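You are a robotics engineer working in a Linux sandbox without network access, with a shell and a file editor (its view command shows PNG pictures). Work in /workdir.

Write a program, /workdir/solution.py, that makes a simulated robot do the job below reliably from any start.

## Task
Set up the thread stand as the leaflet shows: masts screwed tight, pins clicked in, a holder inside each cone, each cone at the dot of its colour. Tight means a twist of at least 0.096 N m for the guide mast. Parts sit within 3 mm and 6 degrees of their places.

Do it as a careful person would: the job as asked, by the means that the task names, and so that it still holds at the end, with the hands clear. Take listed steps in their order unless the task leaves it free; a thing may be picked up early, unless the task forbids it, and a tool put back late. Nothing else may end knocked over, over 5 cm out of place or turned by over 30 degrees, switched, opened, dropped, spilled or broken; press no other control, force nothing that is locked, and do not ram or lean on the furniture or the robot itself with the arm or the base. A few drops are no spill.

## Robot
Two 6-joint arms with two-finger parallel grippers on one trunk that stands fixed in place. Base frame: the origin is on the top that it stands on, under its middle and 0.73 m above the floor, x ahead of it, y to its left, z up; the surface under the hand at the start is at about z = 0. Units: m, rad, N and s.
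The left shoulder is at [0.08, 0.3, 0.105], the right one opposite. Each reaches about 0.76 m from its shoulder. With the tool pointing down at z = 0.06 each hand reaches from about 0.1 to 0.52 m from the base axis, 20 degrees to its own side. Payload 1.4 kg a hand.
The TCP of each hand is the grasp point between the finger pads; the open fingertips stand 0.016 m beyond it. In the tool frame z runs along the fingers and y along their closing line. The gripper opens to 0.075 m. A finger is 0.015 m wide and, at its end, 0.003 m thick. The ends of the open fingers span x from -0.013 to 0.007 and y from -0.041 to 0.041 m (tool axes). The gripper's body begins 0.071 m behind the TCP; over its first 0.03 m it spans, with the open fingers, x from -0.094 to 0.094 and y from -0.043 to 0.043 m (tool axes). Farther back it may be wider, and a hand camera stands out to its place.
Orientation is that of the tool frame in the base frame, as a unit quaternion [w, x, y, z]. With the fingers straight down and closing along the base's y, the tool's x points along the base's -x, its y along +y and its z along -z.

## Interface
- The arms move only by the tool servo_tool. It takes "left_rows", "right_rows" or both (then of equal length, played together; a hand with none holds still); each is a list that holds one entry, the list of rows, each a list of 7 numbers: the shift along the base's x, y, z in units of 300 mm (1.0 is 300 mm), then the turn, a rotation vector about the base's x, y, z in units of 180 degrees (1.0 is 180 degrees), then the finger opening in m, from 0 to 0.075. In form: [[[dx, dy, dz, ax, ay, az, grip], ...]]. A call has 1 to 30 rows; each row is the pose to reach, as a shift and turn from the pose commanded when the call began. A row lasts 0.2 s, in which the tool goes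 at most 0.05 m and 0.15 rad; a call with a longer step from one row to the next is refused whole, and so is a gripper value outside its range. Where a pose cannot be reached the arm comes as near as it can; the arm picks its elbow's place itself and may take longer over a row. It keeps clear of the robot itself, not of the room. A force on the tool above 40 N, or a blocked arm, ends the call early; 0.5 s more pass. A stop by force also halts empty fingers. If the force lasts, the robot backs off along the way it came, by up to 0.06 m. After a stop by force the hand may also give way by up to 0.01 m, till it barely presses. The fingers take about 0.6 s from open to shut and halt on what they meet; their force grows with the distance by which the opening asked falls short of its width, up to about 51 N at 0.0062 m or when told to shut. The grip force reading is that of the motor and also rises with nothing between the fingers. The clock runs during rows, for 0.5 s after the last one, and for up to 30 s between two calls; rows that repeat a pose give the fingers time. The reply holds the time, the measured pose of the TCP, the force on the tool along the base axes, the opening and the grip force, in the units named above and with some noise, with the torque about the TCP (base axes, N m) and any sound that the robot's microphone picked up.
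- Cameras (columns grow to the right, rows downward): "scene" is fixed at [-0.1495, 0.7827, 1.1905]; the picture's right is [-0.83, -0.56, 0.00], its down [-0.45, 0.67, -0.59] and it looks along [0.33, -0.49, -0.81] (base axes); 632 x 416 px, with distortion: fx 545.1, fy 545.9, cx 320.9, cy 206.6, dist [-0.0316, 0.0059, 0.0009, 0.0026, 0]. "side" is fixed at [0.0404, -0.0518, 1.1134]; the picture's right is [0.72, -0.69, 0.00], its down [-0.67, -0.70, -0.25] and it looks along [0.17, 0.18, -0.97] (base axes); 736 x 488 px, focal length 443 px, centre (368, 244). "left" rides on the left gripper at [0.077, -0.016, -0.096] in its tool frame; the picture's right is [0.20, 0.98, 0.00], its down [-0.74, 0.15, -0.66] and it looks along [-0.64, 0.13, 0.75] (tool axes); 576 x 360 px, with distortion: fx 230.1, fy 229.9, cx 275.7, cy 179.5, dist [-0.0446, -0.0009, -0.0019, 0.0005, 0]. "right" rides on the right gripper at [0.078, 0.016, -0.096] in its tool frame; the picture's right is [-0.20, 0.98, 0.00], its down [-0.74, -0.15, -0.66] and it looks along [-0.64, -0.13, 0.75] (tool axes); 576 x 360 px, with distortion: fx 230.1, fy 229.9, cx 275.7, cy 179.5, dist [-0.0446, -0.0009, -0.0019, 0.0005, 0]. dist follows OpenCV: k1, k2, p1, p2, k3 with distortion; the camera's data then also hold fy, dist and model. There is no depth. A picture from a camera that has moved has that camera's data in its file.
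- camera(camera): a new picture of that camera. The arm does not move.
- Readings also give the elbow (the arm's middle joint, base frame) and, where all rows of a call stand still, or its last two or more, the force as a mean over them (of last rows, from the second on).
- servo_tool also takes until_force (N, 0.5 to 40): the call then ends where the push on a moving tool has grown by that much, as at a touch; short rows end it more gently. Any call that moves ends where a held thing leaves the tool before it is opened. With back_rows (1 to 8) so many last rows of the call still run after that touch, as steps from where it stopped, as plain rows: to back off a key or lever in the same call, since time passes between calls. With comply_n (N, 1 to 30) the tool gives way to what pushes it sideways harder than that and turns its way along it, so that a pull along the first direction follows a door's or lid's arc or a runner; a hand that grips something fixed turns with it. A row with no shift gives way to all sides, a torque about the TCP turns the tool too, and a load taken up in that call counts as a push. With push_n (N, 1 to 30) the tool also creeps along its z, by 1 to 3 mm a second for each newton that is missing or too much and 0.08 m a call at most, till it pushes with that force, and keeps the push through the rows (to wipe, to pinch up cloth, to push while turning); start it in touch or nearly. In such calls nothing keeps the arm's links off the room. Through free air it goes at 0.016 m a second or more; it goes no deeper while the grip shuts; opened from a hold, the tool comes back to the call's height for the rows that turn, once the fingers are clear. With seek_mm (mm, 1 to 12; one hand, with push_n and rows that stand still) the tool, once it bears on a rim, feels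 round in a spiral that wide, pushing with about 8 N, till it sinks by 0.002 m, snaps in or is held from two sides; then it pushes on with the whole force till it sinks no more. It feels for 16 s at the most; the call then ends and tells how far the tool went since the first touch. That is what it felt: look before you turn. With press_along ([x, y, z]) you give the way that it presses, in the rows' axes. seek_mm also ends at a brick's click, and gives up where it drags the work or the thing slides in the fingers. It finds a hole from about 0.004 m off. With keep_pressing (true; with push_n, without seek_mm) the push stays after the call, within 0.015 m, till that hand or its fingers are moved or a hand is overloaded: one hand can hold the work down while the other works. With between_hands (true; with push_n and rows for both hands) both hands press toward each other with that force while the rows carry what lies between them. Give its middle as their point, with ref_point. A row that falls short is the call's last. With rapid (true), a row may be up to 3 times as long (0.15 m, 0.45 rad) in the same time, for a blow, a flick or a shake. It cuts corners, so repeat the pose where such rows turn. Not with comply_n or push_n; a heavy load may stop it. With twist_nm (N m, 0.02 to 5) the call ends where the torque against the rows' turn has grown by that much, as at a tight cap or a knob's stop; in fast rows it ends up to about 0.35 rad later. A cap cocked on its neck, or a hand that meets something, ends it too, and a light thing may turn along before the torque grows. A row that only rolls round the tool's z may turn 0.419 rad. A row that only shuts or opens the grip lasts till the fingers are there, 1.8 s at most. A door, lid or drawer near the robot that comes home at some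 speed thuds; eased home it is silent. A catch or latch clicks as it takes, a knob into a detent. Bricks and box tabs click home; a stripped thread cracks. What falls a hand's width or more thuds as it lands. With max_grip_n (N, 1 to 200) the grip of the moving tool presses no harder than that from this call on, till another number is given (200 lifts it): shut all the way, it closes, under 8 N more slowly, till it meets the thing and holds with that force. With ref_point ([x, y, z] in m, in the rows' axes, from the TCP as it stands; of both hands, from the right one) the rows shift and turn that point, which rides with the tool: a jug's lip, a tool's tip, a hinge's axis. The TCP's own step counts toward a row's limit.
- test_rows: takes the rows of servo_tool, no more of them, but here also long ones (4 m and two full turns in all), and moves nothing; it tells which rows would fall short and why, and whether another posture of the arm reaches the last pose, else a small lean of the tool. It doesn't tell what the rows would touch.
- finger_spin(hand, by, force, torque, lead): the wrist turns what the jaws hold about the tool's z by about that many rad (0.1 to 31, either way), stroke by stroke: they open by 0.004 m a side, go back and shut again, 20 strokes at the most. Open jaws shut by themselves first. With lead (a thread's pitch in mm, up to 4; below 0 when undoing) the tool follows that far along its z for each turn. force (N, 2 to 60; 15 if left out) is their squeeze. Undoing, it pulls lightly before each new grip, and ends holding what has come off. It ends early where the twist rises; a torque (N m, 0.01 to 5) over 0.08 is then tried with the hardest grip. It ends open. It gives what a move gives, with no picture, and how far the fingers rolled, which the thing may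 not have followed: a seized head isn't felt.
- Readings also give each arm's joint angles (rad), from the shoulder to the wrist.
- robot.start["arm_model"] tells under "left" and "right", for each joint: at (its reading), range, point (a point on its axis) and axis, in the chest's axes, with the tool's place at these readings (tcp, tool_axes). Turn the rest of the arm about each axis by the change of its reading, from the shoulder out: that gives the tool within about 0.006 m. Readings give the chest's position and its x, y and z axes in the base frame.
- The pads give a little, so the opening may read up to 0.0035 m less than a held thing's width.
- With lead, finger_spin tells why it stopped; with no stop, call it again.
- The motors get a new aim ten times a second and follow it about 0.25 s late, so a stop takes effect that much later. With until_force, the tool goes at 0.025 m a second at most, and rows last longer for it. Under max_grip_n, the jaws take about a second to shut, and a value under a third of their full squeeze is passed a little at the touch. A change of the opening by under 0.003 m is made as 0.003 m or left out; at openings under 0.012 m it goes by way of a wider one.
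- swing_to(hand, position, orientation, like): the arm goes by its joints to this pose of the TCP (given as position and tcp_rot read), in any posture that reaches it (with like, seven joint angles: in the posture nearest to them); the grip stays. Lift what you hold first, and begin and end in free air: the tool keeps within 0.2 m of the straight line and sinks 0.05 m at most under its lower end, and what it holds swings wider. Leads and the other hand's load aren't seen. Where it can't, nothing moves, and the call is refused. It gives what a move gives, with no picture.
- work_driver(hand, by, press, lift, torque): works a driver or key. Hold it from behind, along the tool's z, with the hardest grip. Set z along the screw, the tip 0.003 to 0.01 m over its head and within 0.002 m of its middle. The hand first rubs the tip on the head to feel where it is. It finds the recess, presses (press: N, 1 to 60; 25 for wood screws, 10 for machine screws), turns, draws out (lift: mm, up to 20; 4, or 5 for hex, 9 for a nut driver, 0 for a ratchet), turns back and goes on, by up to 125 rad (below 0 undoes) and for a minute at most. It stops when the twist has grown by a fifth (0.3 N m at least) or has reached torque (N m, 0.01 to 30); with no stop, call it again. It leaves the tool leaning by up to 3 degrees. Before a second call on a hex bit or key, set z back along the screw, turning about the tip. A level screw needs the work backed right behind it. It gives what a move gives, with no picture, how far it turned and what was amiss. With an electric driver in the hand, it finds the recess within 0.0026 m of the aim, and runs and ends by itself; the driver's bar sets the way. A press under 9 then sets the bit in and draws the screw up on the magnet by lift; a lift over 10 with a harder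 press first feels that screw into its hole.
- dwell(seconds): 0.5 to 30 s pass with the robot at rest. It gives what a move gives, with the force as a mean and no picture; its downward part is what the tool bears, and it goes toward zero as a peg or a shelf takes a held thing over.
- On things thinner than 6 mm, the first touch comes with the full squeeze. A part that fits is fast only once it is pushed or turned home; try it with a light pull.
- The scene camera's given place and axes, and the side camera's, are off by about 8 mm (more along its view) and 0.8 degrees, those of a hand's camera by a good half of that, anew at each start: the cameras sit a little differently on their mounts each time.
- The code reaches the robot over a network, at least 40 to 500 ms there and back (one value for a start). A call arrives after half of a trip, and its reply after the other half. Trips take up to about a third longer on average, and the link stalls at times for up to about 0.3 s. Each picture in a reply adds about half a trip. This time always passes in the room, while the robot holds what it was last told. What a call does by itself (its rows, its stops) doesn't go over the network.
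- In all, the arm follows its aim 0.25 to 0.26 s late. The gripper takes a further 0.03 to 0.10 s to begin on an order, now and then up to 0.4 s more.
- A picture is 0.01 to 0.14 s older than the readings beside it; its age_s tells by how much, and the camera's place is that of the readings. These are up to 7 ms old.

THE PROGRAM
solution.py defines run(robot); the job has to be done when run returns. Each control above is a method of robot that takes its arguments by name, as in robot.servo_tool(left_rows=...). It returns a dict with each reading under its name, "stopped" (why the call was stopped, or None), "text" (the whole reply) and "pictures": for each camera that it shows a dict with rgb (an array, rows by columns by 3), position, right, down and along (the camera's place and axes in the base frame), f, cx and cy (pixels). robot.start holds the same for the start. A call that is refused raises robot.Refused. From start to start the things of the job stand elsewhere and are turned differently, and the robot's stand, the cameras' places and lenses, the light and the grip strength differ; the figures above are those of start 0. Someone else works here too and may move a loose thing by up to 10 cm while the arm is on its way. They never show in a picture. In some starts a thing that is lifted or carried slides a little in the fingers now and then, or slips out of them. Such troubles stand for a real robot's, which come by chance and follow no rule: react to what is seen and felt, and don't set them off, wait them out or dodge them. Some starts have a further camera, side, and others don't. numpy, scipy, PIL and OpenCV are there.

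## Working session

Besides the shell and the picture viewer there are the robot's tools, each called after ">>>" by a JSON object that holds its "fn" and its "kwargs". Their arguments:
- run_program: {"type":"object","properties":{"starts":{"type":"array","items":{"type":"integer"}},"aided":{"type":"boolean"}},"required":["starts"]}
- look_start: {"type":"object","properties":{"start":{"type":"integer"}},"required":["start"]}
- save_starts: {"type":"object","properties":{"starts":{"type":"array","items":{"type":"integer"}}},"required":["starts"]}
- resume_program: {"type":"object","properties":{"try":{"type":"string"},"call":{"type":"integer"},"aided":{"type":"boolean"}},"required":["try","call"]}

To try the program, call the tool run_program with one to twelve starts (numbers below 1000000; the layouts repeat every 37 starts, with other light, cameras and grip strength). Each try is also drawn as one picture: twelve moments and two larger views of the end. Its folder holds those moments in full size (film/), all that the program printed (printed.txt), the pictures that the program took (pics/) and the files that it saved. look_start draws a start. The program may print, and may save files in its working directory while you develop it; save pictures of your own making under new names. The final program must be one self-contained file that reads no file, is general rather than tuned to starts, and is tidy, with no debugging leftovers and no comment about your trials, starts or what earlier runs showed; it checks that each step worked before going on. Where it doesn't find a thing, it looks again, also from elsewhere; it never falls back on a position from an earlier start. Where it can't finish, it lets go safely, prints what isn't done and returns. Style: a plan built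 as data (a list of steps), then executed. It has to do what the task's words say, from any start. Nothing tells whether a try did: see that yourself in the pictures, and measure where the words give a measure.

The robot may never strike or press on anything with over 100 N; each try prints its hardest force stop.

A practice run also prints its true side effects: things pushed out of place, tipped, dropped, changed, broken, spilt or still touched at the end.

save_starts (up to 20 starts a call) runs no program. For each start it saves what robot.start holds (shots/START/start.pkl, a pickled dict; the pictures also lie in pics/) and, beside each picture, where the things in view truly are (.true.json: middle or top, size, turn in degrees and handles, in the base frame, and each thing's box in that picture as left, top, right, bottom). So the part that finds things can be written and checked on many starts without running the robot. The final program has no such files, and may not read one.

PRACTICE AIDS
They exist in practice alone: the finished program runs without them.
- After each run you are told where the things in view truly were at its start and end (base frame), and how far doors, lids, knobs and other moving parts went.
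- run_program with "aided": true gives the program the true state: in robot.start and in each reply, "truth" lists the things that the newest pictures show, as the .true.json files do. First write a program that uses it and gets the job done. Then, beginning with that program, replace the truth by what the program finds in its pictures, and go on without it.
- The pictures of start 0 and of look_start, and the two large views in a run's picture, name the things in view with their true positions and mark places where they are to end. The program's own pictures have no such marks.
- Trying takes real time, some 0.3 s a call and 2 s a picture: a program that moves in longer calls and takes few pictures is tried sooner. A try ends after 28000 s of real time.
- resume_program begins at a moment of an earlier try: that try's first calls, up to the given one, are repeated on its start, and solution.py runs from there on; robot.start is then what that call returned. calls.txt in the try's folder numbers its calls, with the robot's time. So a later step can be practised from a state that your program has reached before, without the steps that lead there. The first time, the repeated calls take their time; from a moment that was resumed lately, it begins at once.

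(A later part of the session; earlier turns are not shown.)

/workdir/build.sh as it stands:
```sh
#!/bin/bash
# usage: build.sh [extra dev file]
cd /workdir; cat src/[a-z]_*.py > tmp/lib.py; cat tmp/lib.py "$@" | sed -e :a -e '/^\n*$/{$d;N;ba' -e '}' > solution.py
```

```bash
cd /workdir; ls; cat tmp/e_probe.py; wc -l src/*.py
```

```text
build.sh
pics
runs
shots
solution.py
src
start0
tmp

import pickle
def run(robot):
    out=[]; T0={h:read_pose(robot.start,h) for h in HANDS}; parked=False
    for h,kind,Q,g in pickle.load(open('/workdir/tmp/paths.pkl','rb')):
        if h=='left' and not parked:
            parked=True; pose=forward('right',PARKED+[-1.2,0,0,0,0,0]); *xyz,w=Rotation.from_matrix(pose[:3,:3]).as_quat().tolist()
            robot.servo_tool(right_rows=[[[-.1*k,0,.12*k,0,0,0,.075] for k in(1,2,3)]])
            r=robot.swing_to(hand='right',position=pose[:3,3].tolist(),orientation=[w,*xyz]); print(r['right_position'])
        rows=np.c_[twist(T0[h],forward(h,Q))/([.3]*3+[np.pi]*3),np.full(len(Q),g)]
        try: t=robot.test_rows(**{h+'_rows':[rows.tolist()]})['text']
        except robot.Refused as e: t='REFUSED '+str(e)
        out.append((h,kind,Q,g,t))
    pickle.dump((out,T0),open('probe.pkl','wb')); print(len(out))
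   119 src/a_head.py
    87 src/b_kin.py
   135 src/c_view.py
   492 src/d_model.py
   435 src/e_parts.py
   266 src/f_plan.py
   204 src/g_arm.py
   227 src/h_grasp.py
   147 src/i_look.py
   160 src/j_stock.py
   299 src/k_skills.py
   171 src/l_job.py
  2742 total
```

>>> {"fn": "run_program", "kwargs": {"starts": [12]}}

```text
start 12: the program ran to its end; ended at 210 s after 1025 calls; force stops 0; side effects: none; picture: runs/037_start12/film.png
truly, at the start (base frame, m): thread stand base middle [0.29, 0.04, 0.025], turned -90.0 degrees; cone holder middle [0.117, -0.201, 0.014], turned -143.0 degrees; thread cone middle [0.396, 0.262, 0.052], turned -15.0 degrees; cone holder middle [0.226, -0.25, 0.023], turned -1.0 degrees; thread cone middle [0.291, 0.422, 0.052], turned 86.0 degrees; cone holder middle [0.133, -0.389, 0.014], turned 141.0 degrees; thread cone middle [0.269, 0.325, 0.052], turned -27.0 degrees; cone holder middle [0.322, -0.217, 0.023], turned -171.0 degrees; thread cone middle [0.417, 0.428, 0.052], turned -114.0 degrees; cone holder middle [0.308, -0.31, 0.023], turned -3.0 degrees; thread cone middle [0.35, 0.355, 0.052], turned -90.0 degrees; thread guide bar middle [0.41, 0.04, 0.021], turned -90.0 degrees; spool pin middle [0.44, -0.185, 0.043], turned -90.0 degrees; spool pin middle [0.44, -0.23, 0.043], turned -90.0 degrees; spool pin middle [0.44, -0.275, 0.043], turned -90.0 degrees; spool pin middle [0.44, -0.32, 0.043], turned -90.0 degrees
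truly, at the end (base frame, m): thread stand base middle [0.29, 0.04, 0.025], turned -90.0 degrees; cone holder middle [0.117, -0.201, 0.014], turned -143.0 degrees; thread cone middle [0.396, 0.262, 0.052], turned -15.0 degrees; cone holder middle [0.226, -0.25, 0.023], turned -1.0 degrees; thread cone middle [0.291, 0.422, 0.052], turned 86.0 degrees; cone holder middle [0.133, -0.389, 0.014], turned 141.0 degrees; thread cone middle [0.269, 0.325, 0.052], turned -27.0 degrees; cone holder middle [0.322, -0.217, 0.023], turned -171.0 degrees; thread cone middle [0.417, 0.428, 0.052], turned -114.0 degrees; cone holder middle [0.308, -0.31, 0.023], turned -3.0 degrees; thread cone middle [0.35, 0.355, 0.052], turned -90.0 degrees; thread guide bar middle [0.41, 0.04, 0.021], turned -90.0 degrees; spool pin middle [0.44, -0.185, 0.043], turned -90.0 degrees; spool pin middle [0.44, -0.23, 0.043], turned -90.0 degrees; spool pin middle [0.44, -0.275, 0.043], turned -90.0 degrees; spool pin middle [0.44, -0.32, 0.043], turned -90.0 degrees
[0.1429, -0.5143, 0.177]
1023
```

```bash
cd /workdir; ./build.sh; cat src/b_kin.py src/f_plan.py; cat tmp/gp.py; ls runs/037_start12
```

```text
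# ---------------------------------------------------------------- kinematics
# Joints, the same for both arms: yaw, shoulder, elbow, wrist pitch, wrist tilt, roll.

UPPER_ARM, FOREARM, WRIST = 0.264, np.array([0.245, 0, 0.06]), 0.074
SHOULDER_OUT = 0.02
FLANGE = turn(1, np.pi) @ frame([0.044, 0, 0.1662])
LOWEST = np.array([-2.5, -1.53, 0.035, -1.536, -1.53, -2.059])
HIGHEST = np.array([2.5, 2.05, 3.05, 1.536, 1.53, 2.059])
JOINT_AXES = (2, 1, 1, 1, 0, 2)


def arm_root(hand):
    return np.array([0.06, 0.3 * HANDS[hand], 0.105])


def links(hand, q):
    """The frames behind the six joints and the tool's frame, for a stack of postures."""
    q = np.asarray(q, float) - [0, 0, np.pi / 2, np.pi / 2, 0, 0]
    steps = (arm_root(hand), X * SHOULDER_OUT, Z * UPPER_ARM, FOREARM, -Z * WRIST, 0 * Z)
    pose, frames = np.eye(4), []
    for joint, (step, axis) in enumerate(zip(steps, JOINT_AXES)):
        link = turn(axis, q[..., joint])
        link[..., :3, 3] = step
        pose = pose @ link
        frames.append(pose)
    return np.stack(frames + [pose @ FLANGE], -3)


def forward(hand, q):
    return links(hand, q)[..., 6, :, :]


def posture(hand, tool):
    """The elbow-up joint angles for tool poses; NaN where they are too far away."""
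    flange = tool @ inverse(FLANGE)
    wrist = flange[..., :3, 3] - arm_root(hand)
    yaw = np.arctan2(wrist[..., 1], wrist[..., 0])
    m = turn(2, -yaw) @ flange
    tilt = -np.arcsin(np.clip(m[..., 1, 2], -1, 1))
    pitch = np.arctan2(m[..., 0, 2], m[..., 2, 2])
    roll = np.arctan2(m[..., 1, 0], m[..., 1, 1])
    out = length(wrist[..., :2]) - SHOULDER_OUT + WRIST * np.sin(pitch)
    up = wrist[..., 2] + WRIST * np.cos(pitch)
    fore = length(FOREARM)
    with np.errstate(invalid="ignore"):
        bend = np.arccos((out ** 2 + up ** 2 - UPPER_ARM ** 2 - fore ** 2) / (2 * UPPER_ARM * fore))
    shoulder = np.arctan2(out, up) - np.arctan2(fore * np.sin(bend), UPPER_ARM + fore * np.cos(bend))
    elbow = bend + np.arctan2(FOREARM[2], FOREARM[0])
    return np.stack([yaw, shoulder, elbow, pitch + np.pi - shoulder - elbow, tilt, roll], -1)


def joint_room(q):
    """How far postures are from the nearest joint limit, a stretched elbow counting as one."""
    room = np.minimum(q - LOWEST - [0, 0, 0.5, 0, 0, 0], HIGHEST - q).min(-1)
    return np.nan_to_num(room, nan=-1)


def joint_twists(frames, point):
    """Shift of point and turn per radian of each joint: 6 x 6, a joint to a column."""
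    axes = np.stack([frames[..., j, :3, axis] for j, axis in enumerate(JOINT_AXES)], -2)
    shifts = np.cross(axes, point[..., None, :] - frames[..., :6, :3, 3])
    return np.swapaxes(np.concatenate([shifts, axes], -1), -1, -2)


def weight_torques(hand, q, load):
    """The torque of the arm's weight, and of load kg in the hand, about each joint."""
    frames = links(hand, q)
    at = frames[..., :3, 3]
    masses = ((1, (at[..., 1, :] + at[..., 2, :]) / 2, 1.2), (2, (at[..., 2, :] + at[..., 3, :]) / 2, 1.0),
              (3, (at[..., 3, :] + at[..., 4, :]) / 2, 0.45), (4, at[..., 4, :], 0.4),
              (5, at[..., 4, :] + 0.07 * frames[..., 6, :3, 2], 0.7), (5, at[..., 6, :], load))
    return sum(-9.81 * mass * joint_twists(frames, middle)[..., 2, :] * (np.arange(6) <= link)
               for link, middle, mass in masses)


def read_pose(reply, hand):
    w, *xyz = reply[hand + "_tcp_rot"]
    return frame(reply[hand + "_position"], Rotation.from_quat([*xyz, w]).as_matrix())


def leaning_tool(hand, position, lean=0.0, yaw=0.0):
    """The tool pointing down, leant outward from the arm's root and rolled by yaw."""
    away = np.asarray(position) - arm_root(hand)
    spin = turn(2, np.arctan2(away[1], away[0])) @ turn(1, -lean) @ turn(2, yaw) @ turn(1, np.pi)
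    return moved(spin, position)


# ---------------------------------------------------------------- keeping clear

def finger_spheres():
    rows = []
    for z in np.array([14.5, 8, 0, -9, -19, -30, -42, -55]) * MM:
        front, back, thick = (np.interp(-z, -FINGER[:, 0], column) for column in FINGER.T[1:])
        radius = thick / 2
        rows.append(beads([front - radius, radius, z], [back + 0.6 * radius, radius, z], radius, 1.6 * radius + 3 * MM))
    return np.concatenate(rows)


def part_spheres(shape):
    if shape is BAR:
        return rod_beads(shape.rods())
    spheres = []
    for low, high, wide, narrow in shape.frusta:
        if wide < 9 * MM:
            spheres.append(beads(Z * (low + wide), Z * (high - wide), wide, 9 * MM))
            continue
        for z in np.linspace(low + 4 * MM, high - 4 * MM, int((high - low) / 0.022) + 2):
            spheres.append(np.c_[circle(8) * (shape.radius(z) - 3 * MM) + Z * z, np.full(8, 4 * MM)])
    return np.concatenate(spheres)


FINGER_SPHERES = finger_spheres()
PALM_SPHERES = np.concatenate([beads([-0.081, y, -0.075], [-0.008, y, -0.075], 0.016, 0.025) for y in span(0.031, 0.031)]
                              + [beads([-0.044, 0, -0.11], [-0.044, 0, -0.17], 0.033)])
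# The links as rods: the frame that carries them, their ends and their radius.
LINK_RODS = ((1, 0.1 * Z, UPPER_ARM * Z, 0.046), (2, FOREARM * Z, FOREARM, 0.04), (2, -0.022 * Y, 0.022 * Y, 0.044),
             (3, -0.022 * Y, 0.022 * Y, 0.04), (3, 0 * Z, -WRIST * Z, 0.045), (4, 0 * X, 0.055 * X, 0.036))


def hand_spheres(hand, opening):
    finger = FINGER_SPHERES + [0, opening / 2, 0, 0]
    lens = np.array([0.086, -0.018 * HANDS[hand], -0.11])
    return np.concatenate([finger, finger * [1, -1, 1, 1], PALM_SPHERES, [[*lens, 0.022]],
                           beads([-0.01, 0, -0.125], lens + [-0.02, 0, -0.008], 0.014, 0.02)])


def arm_rods(frames):
    """An arm with its hand as rods, with room to spare."""
    hand = ((6, [-0.044, 0, -0.19], [-0.044, 0, -0.06], 0.07), (6, [-0.02, 0, -0.06], [-0.01, 0, 0.016], 0.055),
            (6, [0, 0, -0.115], [0.1, 0, -0.115], 0.035))
    rods = []
    for link, start, end, radius in LINK_RODS + hand:
        start, end = carry(frames[link], start), carry(frames[link], end)
        cap = unit(end - start) * radius * (link < 6)
        rods.append([*(start - cap), *(end + cap), radius + 5 * MM, radius + 5 * MM])
    return rods


def box(pose, low, high):
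    """A box as its middle's pose and its half size."""
    low, high = np.asarray(low, float), np.asarray(high, float)
    return pose @ frame((low + high) / 2), (high - low) / 2


class Obstacles:
    """Rods (two ends, two radii) and boxes."""

    def __init__(self, rods, boxes):
        rods = np.array(rods, np.float32)
        self.start, self.size = rods[:, :3], length(rods[:, 3:6] - rods[:, :3])
        self.way, self.wide, self.taper = unit(rods[:, 3:6] - rods[:, :3]), rods[:, 6], rods[:, 7] - rods[:, 6]
        into = inverse(np.array([pose for pose, _ in boxes])).astype(np.float32)
        self.box_axes = np.transpose(into[:, :3, :3], (1, 0, 2)).reshape(-1, 3)
        self.box_shift = into[:, :3, 3].T.reshape(-1, 1)
        self.box_half = np.array([half for _, half in boxes], np.float32).T.reshape(-1, 1)

    def distance(self, points):
        flat = points.reshape(-1, 3).astype(np.float32).T
        along = self.way @ flat - dot(self.start, self.way)[:, None]
        square = (flat * flat).sum(0) - 2 * self.start @ flat + dot(self.start, self.start)[:, None]
        near = np.clip(along, 0, self.size[:, None])
        aside = np.sqrt(np.maximum(square - along * along, 0)) - self.wide[:, None] - near * (self.taper / self.size)[:, None]
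        rods = (np.maximum(aside, 0) ** 2 + (along - near) ** 2).min(0)
        outside = np.maximum(abs(self.box_axes @ flat + self.box_shift) - self.box_half, 0) ** 2
        boxes = outside.reshape(3, -1, flat.shape[1]).sum(0).min(0)
        return np.sqrt(np.minimum(rods, boxes)).reshape(points.shape[:-1])


ARM_FEET = [arm_root(hand) * [1, 1, 0] for hand in HANDS]
# The robot's fixed parts: both ends and the radius.
COLUMNS = [(0 * Z, 0.05 * Z, 0.048), (0.1 * Z, [-0.162, 0, 0.555], 0.02), *((foot, foot + 0.105 * Z, 0.04) for foot in ARM_FEET)]


def trunk():
    """The room round its fixed parts that the robot keeps its hands out of."""
    rods = [[0, 0, 0, 0, 0, 0.048, 0.052, 0.052], [0, 0, 0, 0, 0, 0.1, 0.033, 0.033], [0, 0, 0.1, -0.162, 0, 0.555, 0.02, 0.02],
            *([*foot, *(foot + 0.115 * Z), 0.061, 0.061] for foot in ARM_FEET)]
    return Obstacles(rods, [box(frame(foot), [-0.042, -0.103, 0], [0.042, 0.103, 0.056]) for foot in ARM_FEET])


class Room:
    """The room that one arm has, with its fingers so far open and perhaps a part in them.

    The hand is to stay above the level lid.
    """

    def __init__(self, arm, obstacles, opening, shape=None, in_hand=None, lid=-1.0):
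        self.arm, self.obstacles, self.trunk, self.lid = arm, obstacles, trunk(), lid
        spheres = hand_spheres(arm.hand, opening)
        spheres[2 * len(FINGER_SPHERES):, 3] += 3 * MM
        if shape is not None:
            held = part_spheres(shape)
            spheres = np.r_[spheres, np.c_[carry(in_hand, held[:, :3]), held[:, 3]]]
        arm_bodies = [(link, beads(start, end, radius)) for link, start, end, radius in LINK_RODS]
        self.bodies = arm_bodies + [(6, spheres)]
        self.outer_bodies = arm_bodies[4:] + [(6, hand_spheres(arm.hand, OPEN))]

    @staticmethod
    def spheres(bodies, frames):
        return (np.concatenate([carry(frames[:, link], spheres[:, :3]) for link, spheres in bodies], 1),
                np.concatenate([spheres[:, 3] for _, spheres in bodies]))

    def own_gaps(self, postures):
        """The gaps to the robot itself, which goes by what its motors count."""
        frames = links(self.arm.hand, self.arm.counted(postures))
        points, radii = self.spheres(self.outer_bodies, frames)
        upper = carry(inverse(frames[:, 1]), points)
        upper[..., 2] -= np.clip(upper[..., 2], 0, UPPER_ARM)
        return (np.minimum(self.trunk.distance(points), length(upper) - 0.035) - radii).min(1)

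    def gaps(self, postures):
        """For each posture: the least gap between the arm and anything else, and its height over the lid."""
        gaps = [np.zeros((0, 2))]
        for first in range(0, len(postures), 48):
            batch = postures[first:first + 48]
            points, radii = self.spheres(self.bodies, self.arm.locator.links(self.arm.hand, batch))
            over = (points[..., 2] - radii)[:, len(self.bodies[0][1]):].min(1) - self.lid
            gaps.append(np.c_[np.minimum((self.obstacles.distance(points) - radii).min(1), self.own_gaps(batch) - 2 * MM), over])
        return np.concatenate(gaps)

    def clearance(self, postures):
        return self.gaps(postures).min(1)

    def route(self, start, goal):
        """Postures that lead from start to goal: amply clear if that can be, or else first up and last down."""
        corners = self.connect(start, goal, 0.015)
        if len(corners):
            return corners
        out, into = self.way_up(start), self.way_up(goal)[::-1]
        for margin in (0.015, 0.006):
            corners = self.connect(out[-1], into[0], margin)
            if len(corners):
                return np.r_[out[:-1], corners, into[1:]]
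        raise Trouble(f"the {self.arm.hand} arm finds no free way")

    def way_up(self, posture):
        """Postures on the straight way that takes the hand highest from here without bringing it nearer to anything."""
        arm, ways = self.arm, unit(Z + np.r_[[0 * Z], 0.4 * circle(8), circle(8)])
        paths = np.nan_to_num(arm.solve(moved(arm.tool_at(posture), ways[:, None] * np.arange(9)[:, None] * 0.0125)), nan=9)
        gaps = self.gaps(paths.reshape(-1, 6))[:, 0].reshape(len(ways), -1)
        usable = (arm.room(paths) > min(0.02, arm.room(posture) - 0.01)) & (gaps > min(6 * MM, gaps[0, 0] - 1.5 * MM))
        usable[:, 1:] &= abs(np.diff(paths, axis=1)).max(2) < 0.3
        counts = np.maximum(np.cumprod(usable, 1).sum(1), 1)
        best = np.argmax(ways[:, 2] * counts)
        return paths[best, :counts[best]]

    def connect(self, start, goal, margin):
        """The corners of a way that keeps the margin, or none. Near both ends less will do."""
        ends = np.array([start, goal])
        least = self.gaps(ends) - [2 * MM, 0.02]

        def clear(postures):
            near = least + np.array([5, 9]) * margin * abs(postures[:, None] - ends).max(2)[..., None]
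            return (self.gaps(postures) >= np.minimum([margin, 0], near.min(1))).all(1)

        def leg(a, b):
            return np.linspace(a, b, int(length((b - a) * JOINT_SWEEP) / 0.012) + 2)

        if clear(leg(start, goal)).all():
            return ends
        chance = np.random.default_rng(0)
        for scatter in (0.15, 0.3, 0.5):
            share = np.clip(chance.uniform(-0.4, 1.4, (260, 1)), 0, 1)
            nodes = start + share * (goal - start) + chance.normal(size=(260, 6)) * scatter * [0.7, 1, 1, 1.3, 1, 1.3]
            nodes -= chance.uniform(0, 2 * scatter, (260, 1)) * [0, 1, 0, 0, 0, 0]
            nodes = nodes[self.arm.room(nodes) > 0.03]
            nodes = np.r_[ends, nodes[clear(nodes)][:70]]
            costs = length((nodes[:, None] - nodes) * JOINT_SWEEP) + 0.03
            checked = set()
            for _ in range(400):
                total, before = dijkstra(costs, indices=0, return_predecessors=True)
                if np.isinf(total[1]):
                    break
                chain = [1]
                while chain[0]:
                    chain.insert(0, before[chain[0]])
                for a, b in zip(chain, chain[1:]):
                    if (a, b) not in checked and not clear(leg(nodes[a], nodes[b])).all():
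                        costs[a, b] = costs[b, a] = 0
                        break
                    checked.add((a, b))
                else:
                    return nodes[chain]
        return []


JOINT_SWEEP = np.array([0.45, 0.45, 0.4, 0.27, 0.22, 0.12])


def eased(corners, pace=0.045):
    """Rows along a route that start and end gently, and slow down at its corners."""
    rows = []
    for a, b in zip(corners, corners[1:]):
        count = int(max(length((b - a) * JOINT_SWEEP) / pace, abs(b - a).max() / 0.12) * 1.25) + 2
        part = np.arange(1, count + 1) / count
        rows.append(a + (b - a) * (part + part * part * (3 - 2 * part))[:, None] / 2)
    return np.concatenate(rows)


STUD_HEIGHT = 0.014
# Levels are known better than places, so the hands may come this much nearer to what is under them.
GRAZE = 2.5 * MM
# Reckoned from the mat: the walls, what lies on the next table, and the leaflet, which may stand anywhere along the far side.
WALLS = [([0.38, -2, 0], [1, 2, 2]), ([-2, -1, 0], [2, -0.65, 2]), ([-2, 0.6, -1], [2, 2, 0.055])]
LEAFLET, LEAFLET_HALF = frame([0.19, 0, 0]) @ turn(1, 0.2), 0.21
LEAFLET_LINE, LEAFLET_SHIFTS = span(0.36, 6 * MM), span(0.12, 6 * MM)


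class World:
    """What stands on the table, as far as it is known. Until the mat is found, the hands keep within bounds."""

    def __init__(self, locator, arms):
        self.locator, self.arms = locator, arms
        self.parts, self.fittings = [], []
        self.mat_known, self.leaflet_votes = False, 0 * LEAFLET_LINE
        right = min(-0.46, arms["right"].tool[1, 3] - 0.13)
        self.bounds = [box(np.eye(4), [0.47, -2, 0], [1, 2, 2]), box(np.eye(4), [-2, -1, 0], [2, right, 2])]

    def note_leaflet(self, view):
        """Note where the picture shows the leaflet's white, and where the table's wood instead."""
        points = carry(self.locator.mat @ LEAFLET, np.outer(LEAFLET_LINE, Y) + 0.015 * Z)
        colours = np.log(sample(view.rgb, view.project(points)) + 1e-3)
        plain = view.sees(points) & (length(points - view.eye) < 0.45) & (colours.mean(1) > -1)
        white, wood = abs(chroma(colours)) < 0.15, abs(chroma(colours) / WOOD - 1.2) < 0.5
        self.leaflet_votes = np.clip(self.leaflet_votes + plain * (1.0 * white - wood), -2, 2)

    def leaflet(self):
        """The room that the leaflet may take up, by all that has been seen of it."""
        scores = (abs(LEAFLET_LINE - LEAFLET_SHIFTS[:, None]) < LEAFLET_HALF) @ np.sign(self.leaflet_votes)
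        shifts, half = LEAFLET_SHIFTS[scores > scores.max() - 1.5], LEAFLET_HALF + 6 * MM
        return box(self.locator.mat @ LEAFLET, [0, shifts[0] - half, -0.1], [0.3, shifts[-1] + half, 0.3])

    def rods(self, hand, without=(), parked=False):
        locator = self.locator
        rods = [[*stud, *(stud + Z * STUD_HEIGHT), 4 * MM, 4 * MM] for stud in carry(locator.plate, STUDS)]
        rods += [[*carry(locator.stand, [low, high]).ravel(), radius, radius] for low, high, radius in COLUMNS]
        for other in self.arms.values():
            if other.hand != hand:
                rods += arm_rods(locator.links(other.hand, other.rest if parked else other.joints))
        return np.array(rods + self.fittings + [rod for part in self.parts if part not in without for rod in part.rods()])

    def obstacles(self, hand, without=(), parked=False):
        mat, plate = self.locator.mat, self.locator.plate
        boxes = [box(np.eye(4), [-2, -2, -1], [2, 2, -GRAZE])]
        boxes += [box(self.locator.stand @ frame(foot), [-0.031, -0.101, -0.1], [0.044, 0.101, 0.004]) for foot in ARM_FEET]
        if self.mat_known:
            boxes += [box(pose, np.r_[-half, -0.1], np.r_[half, -GRAZE]) for pose, half in ((mat, MAT_HALF), (plate, PLATE_HALF))]
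            boxes += [self.leaflet()] + [box(mat, low, high) for low, high in WALLS]
        else:
            boxes += self.bounds
        return Obstacles(self.rods(hand, without, parked), boxes)


# generate probe paths
from dv import *
import types
rng=np.random.default_rng(1); out=[]
class A:
    def __init__(s,h): s.hand=h; s.locator=types.SimpleNamespace(links=links)
    def counted(s,q): return q
    def room(s,q): return joint_room(q)
    def solve(s,T): return posture(s.hand,T)
    def tool_at(s,q): return forward(s.hand,q)
far=Obstacles([[5,5,5,5,5,6,.01,.01]],[box(np.eye(4),[-2,-2,-1],[2,2,-.5])])
for h,kind,N in (('right','foot',700),('right','pole',120),('left','other',130),('left','pole',50)):
    a=A(h); R=Room(a,far,OPEN); n=0; q0=np.array([0.009,0.44,0,1.29,1.42,1.56])*0+posture(h,frame([.396,.294*HANDS[h],.123],turn(1,np.pi)[:3,:3]))
    while n<N:
        M=3000
        if kind=='pole': an=rng.uniform(-2.2,.5,M)*-HANDS[h]; r=rng.uniform(.06,.15,M); c=0*Z
        else: an=rng.uniform(-2.,2.,M) if kind=='foot' else rng.uniform(-.6,2,M); r=rng.uniform(.05,.15,M); c=arm_root('right')*[1,1,0]
        p=c+radial(an)*r[:,None]+Z*rng.uniform(.008,.035,M)[:,None]
        T=moved(turn(2,rng.uniform(0,7,M))@turn(1,rng.uniform(0,.9,M))@turn(2,rng.uniform(0,7,M))@turn(1,np.pi),p)
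        Q=posture(h,T); k=joint_room(Q)>.1; T,Q=T[k][:400],Q[k][:400]; g=R.own_gaps(Q)
        for i in np.flatnonzero((g>-.002)&(g<.008))[:12]:
            d=np.array([R.own_gaps(posture(h,moved(T[i],e*.002))[None])[0]-g[i] for e in np.eye(3)])
            if not np.isfinite(d).all() or length(d)<.001: continue
            P=posture(h,moved(T[i],unit(d)*(np.linspace(.018,-.012,21)-g[i])[:,None]))
            if not joint_room(P).min()>.02 or R.own_gaps(P[:1])[0]<.012: continue
            try: C=R.connect(q0,P[0],.02)
            except Exception: continue
            if not 2<=len(C)<=4: continue
            s=np.r_[0,np.cumsum(length(np.diff(C,axis=0)*JOINT_SWEEP))]; u=np.sort(np.r_[s[1:-1],np.linspace(0,s[-1],13-len(C))[1:-1]])
            W=np.array([np.interp(u,s,C[:,k]) for k in range(6)]).T
            out.append((h,kind,np.r_[W,P][-30:],rng.choice([.02,.044,.075]))); n+=1
    print(h,kind,n,flush=True)
pickle.dump(out,open('paths.pkl','wb'))
calls.txt
film
film.png
pics
printed.txt
probe.pkl
solution.py
```

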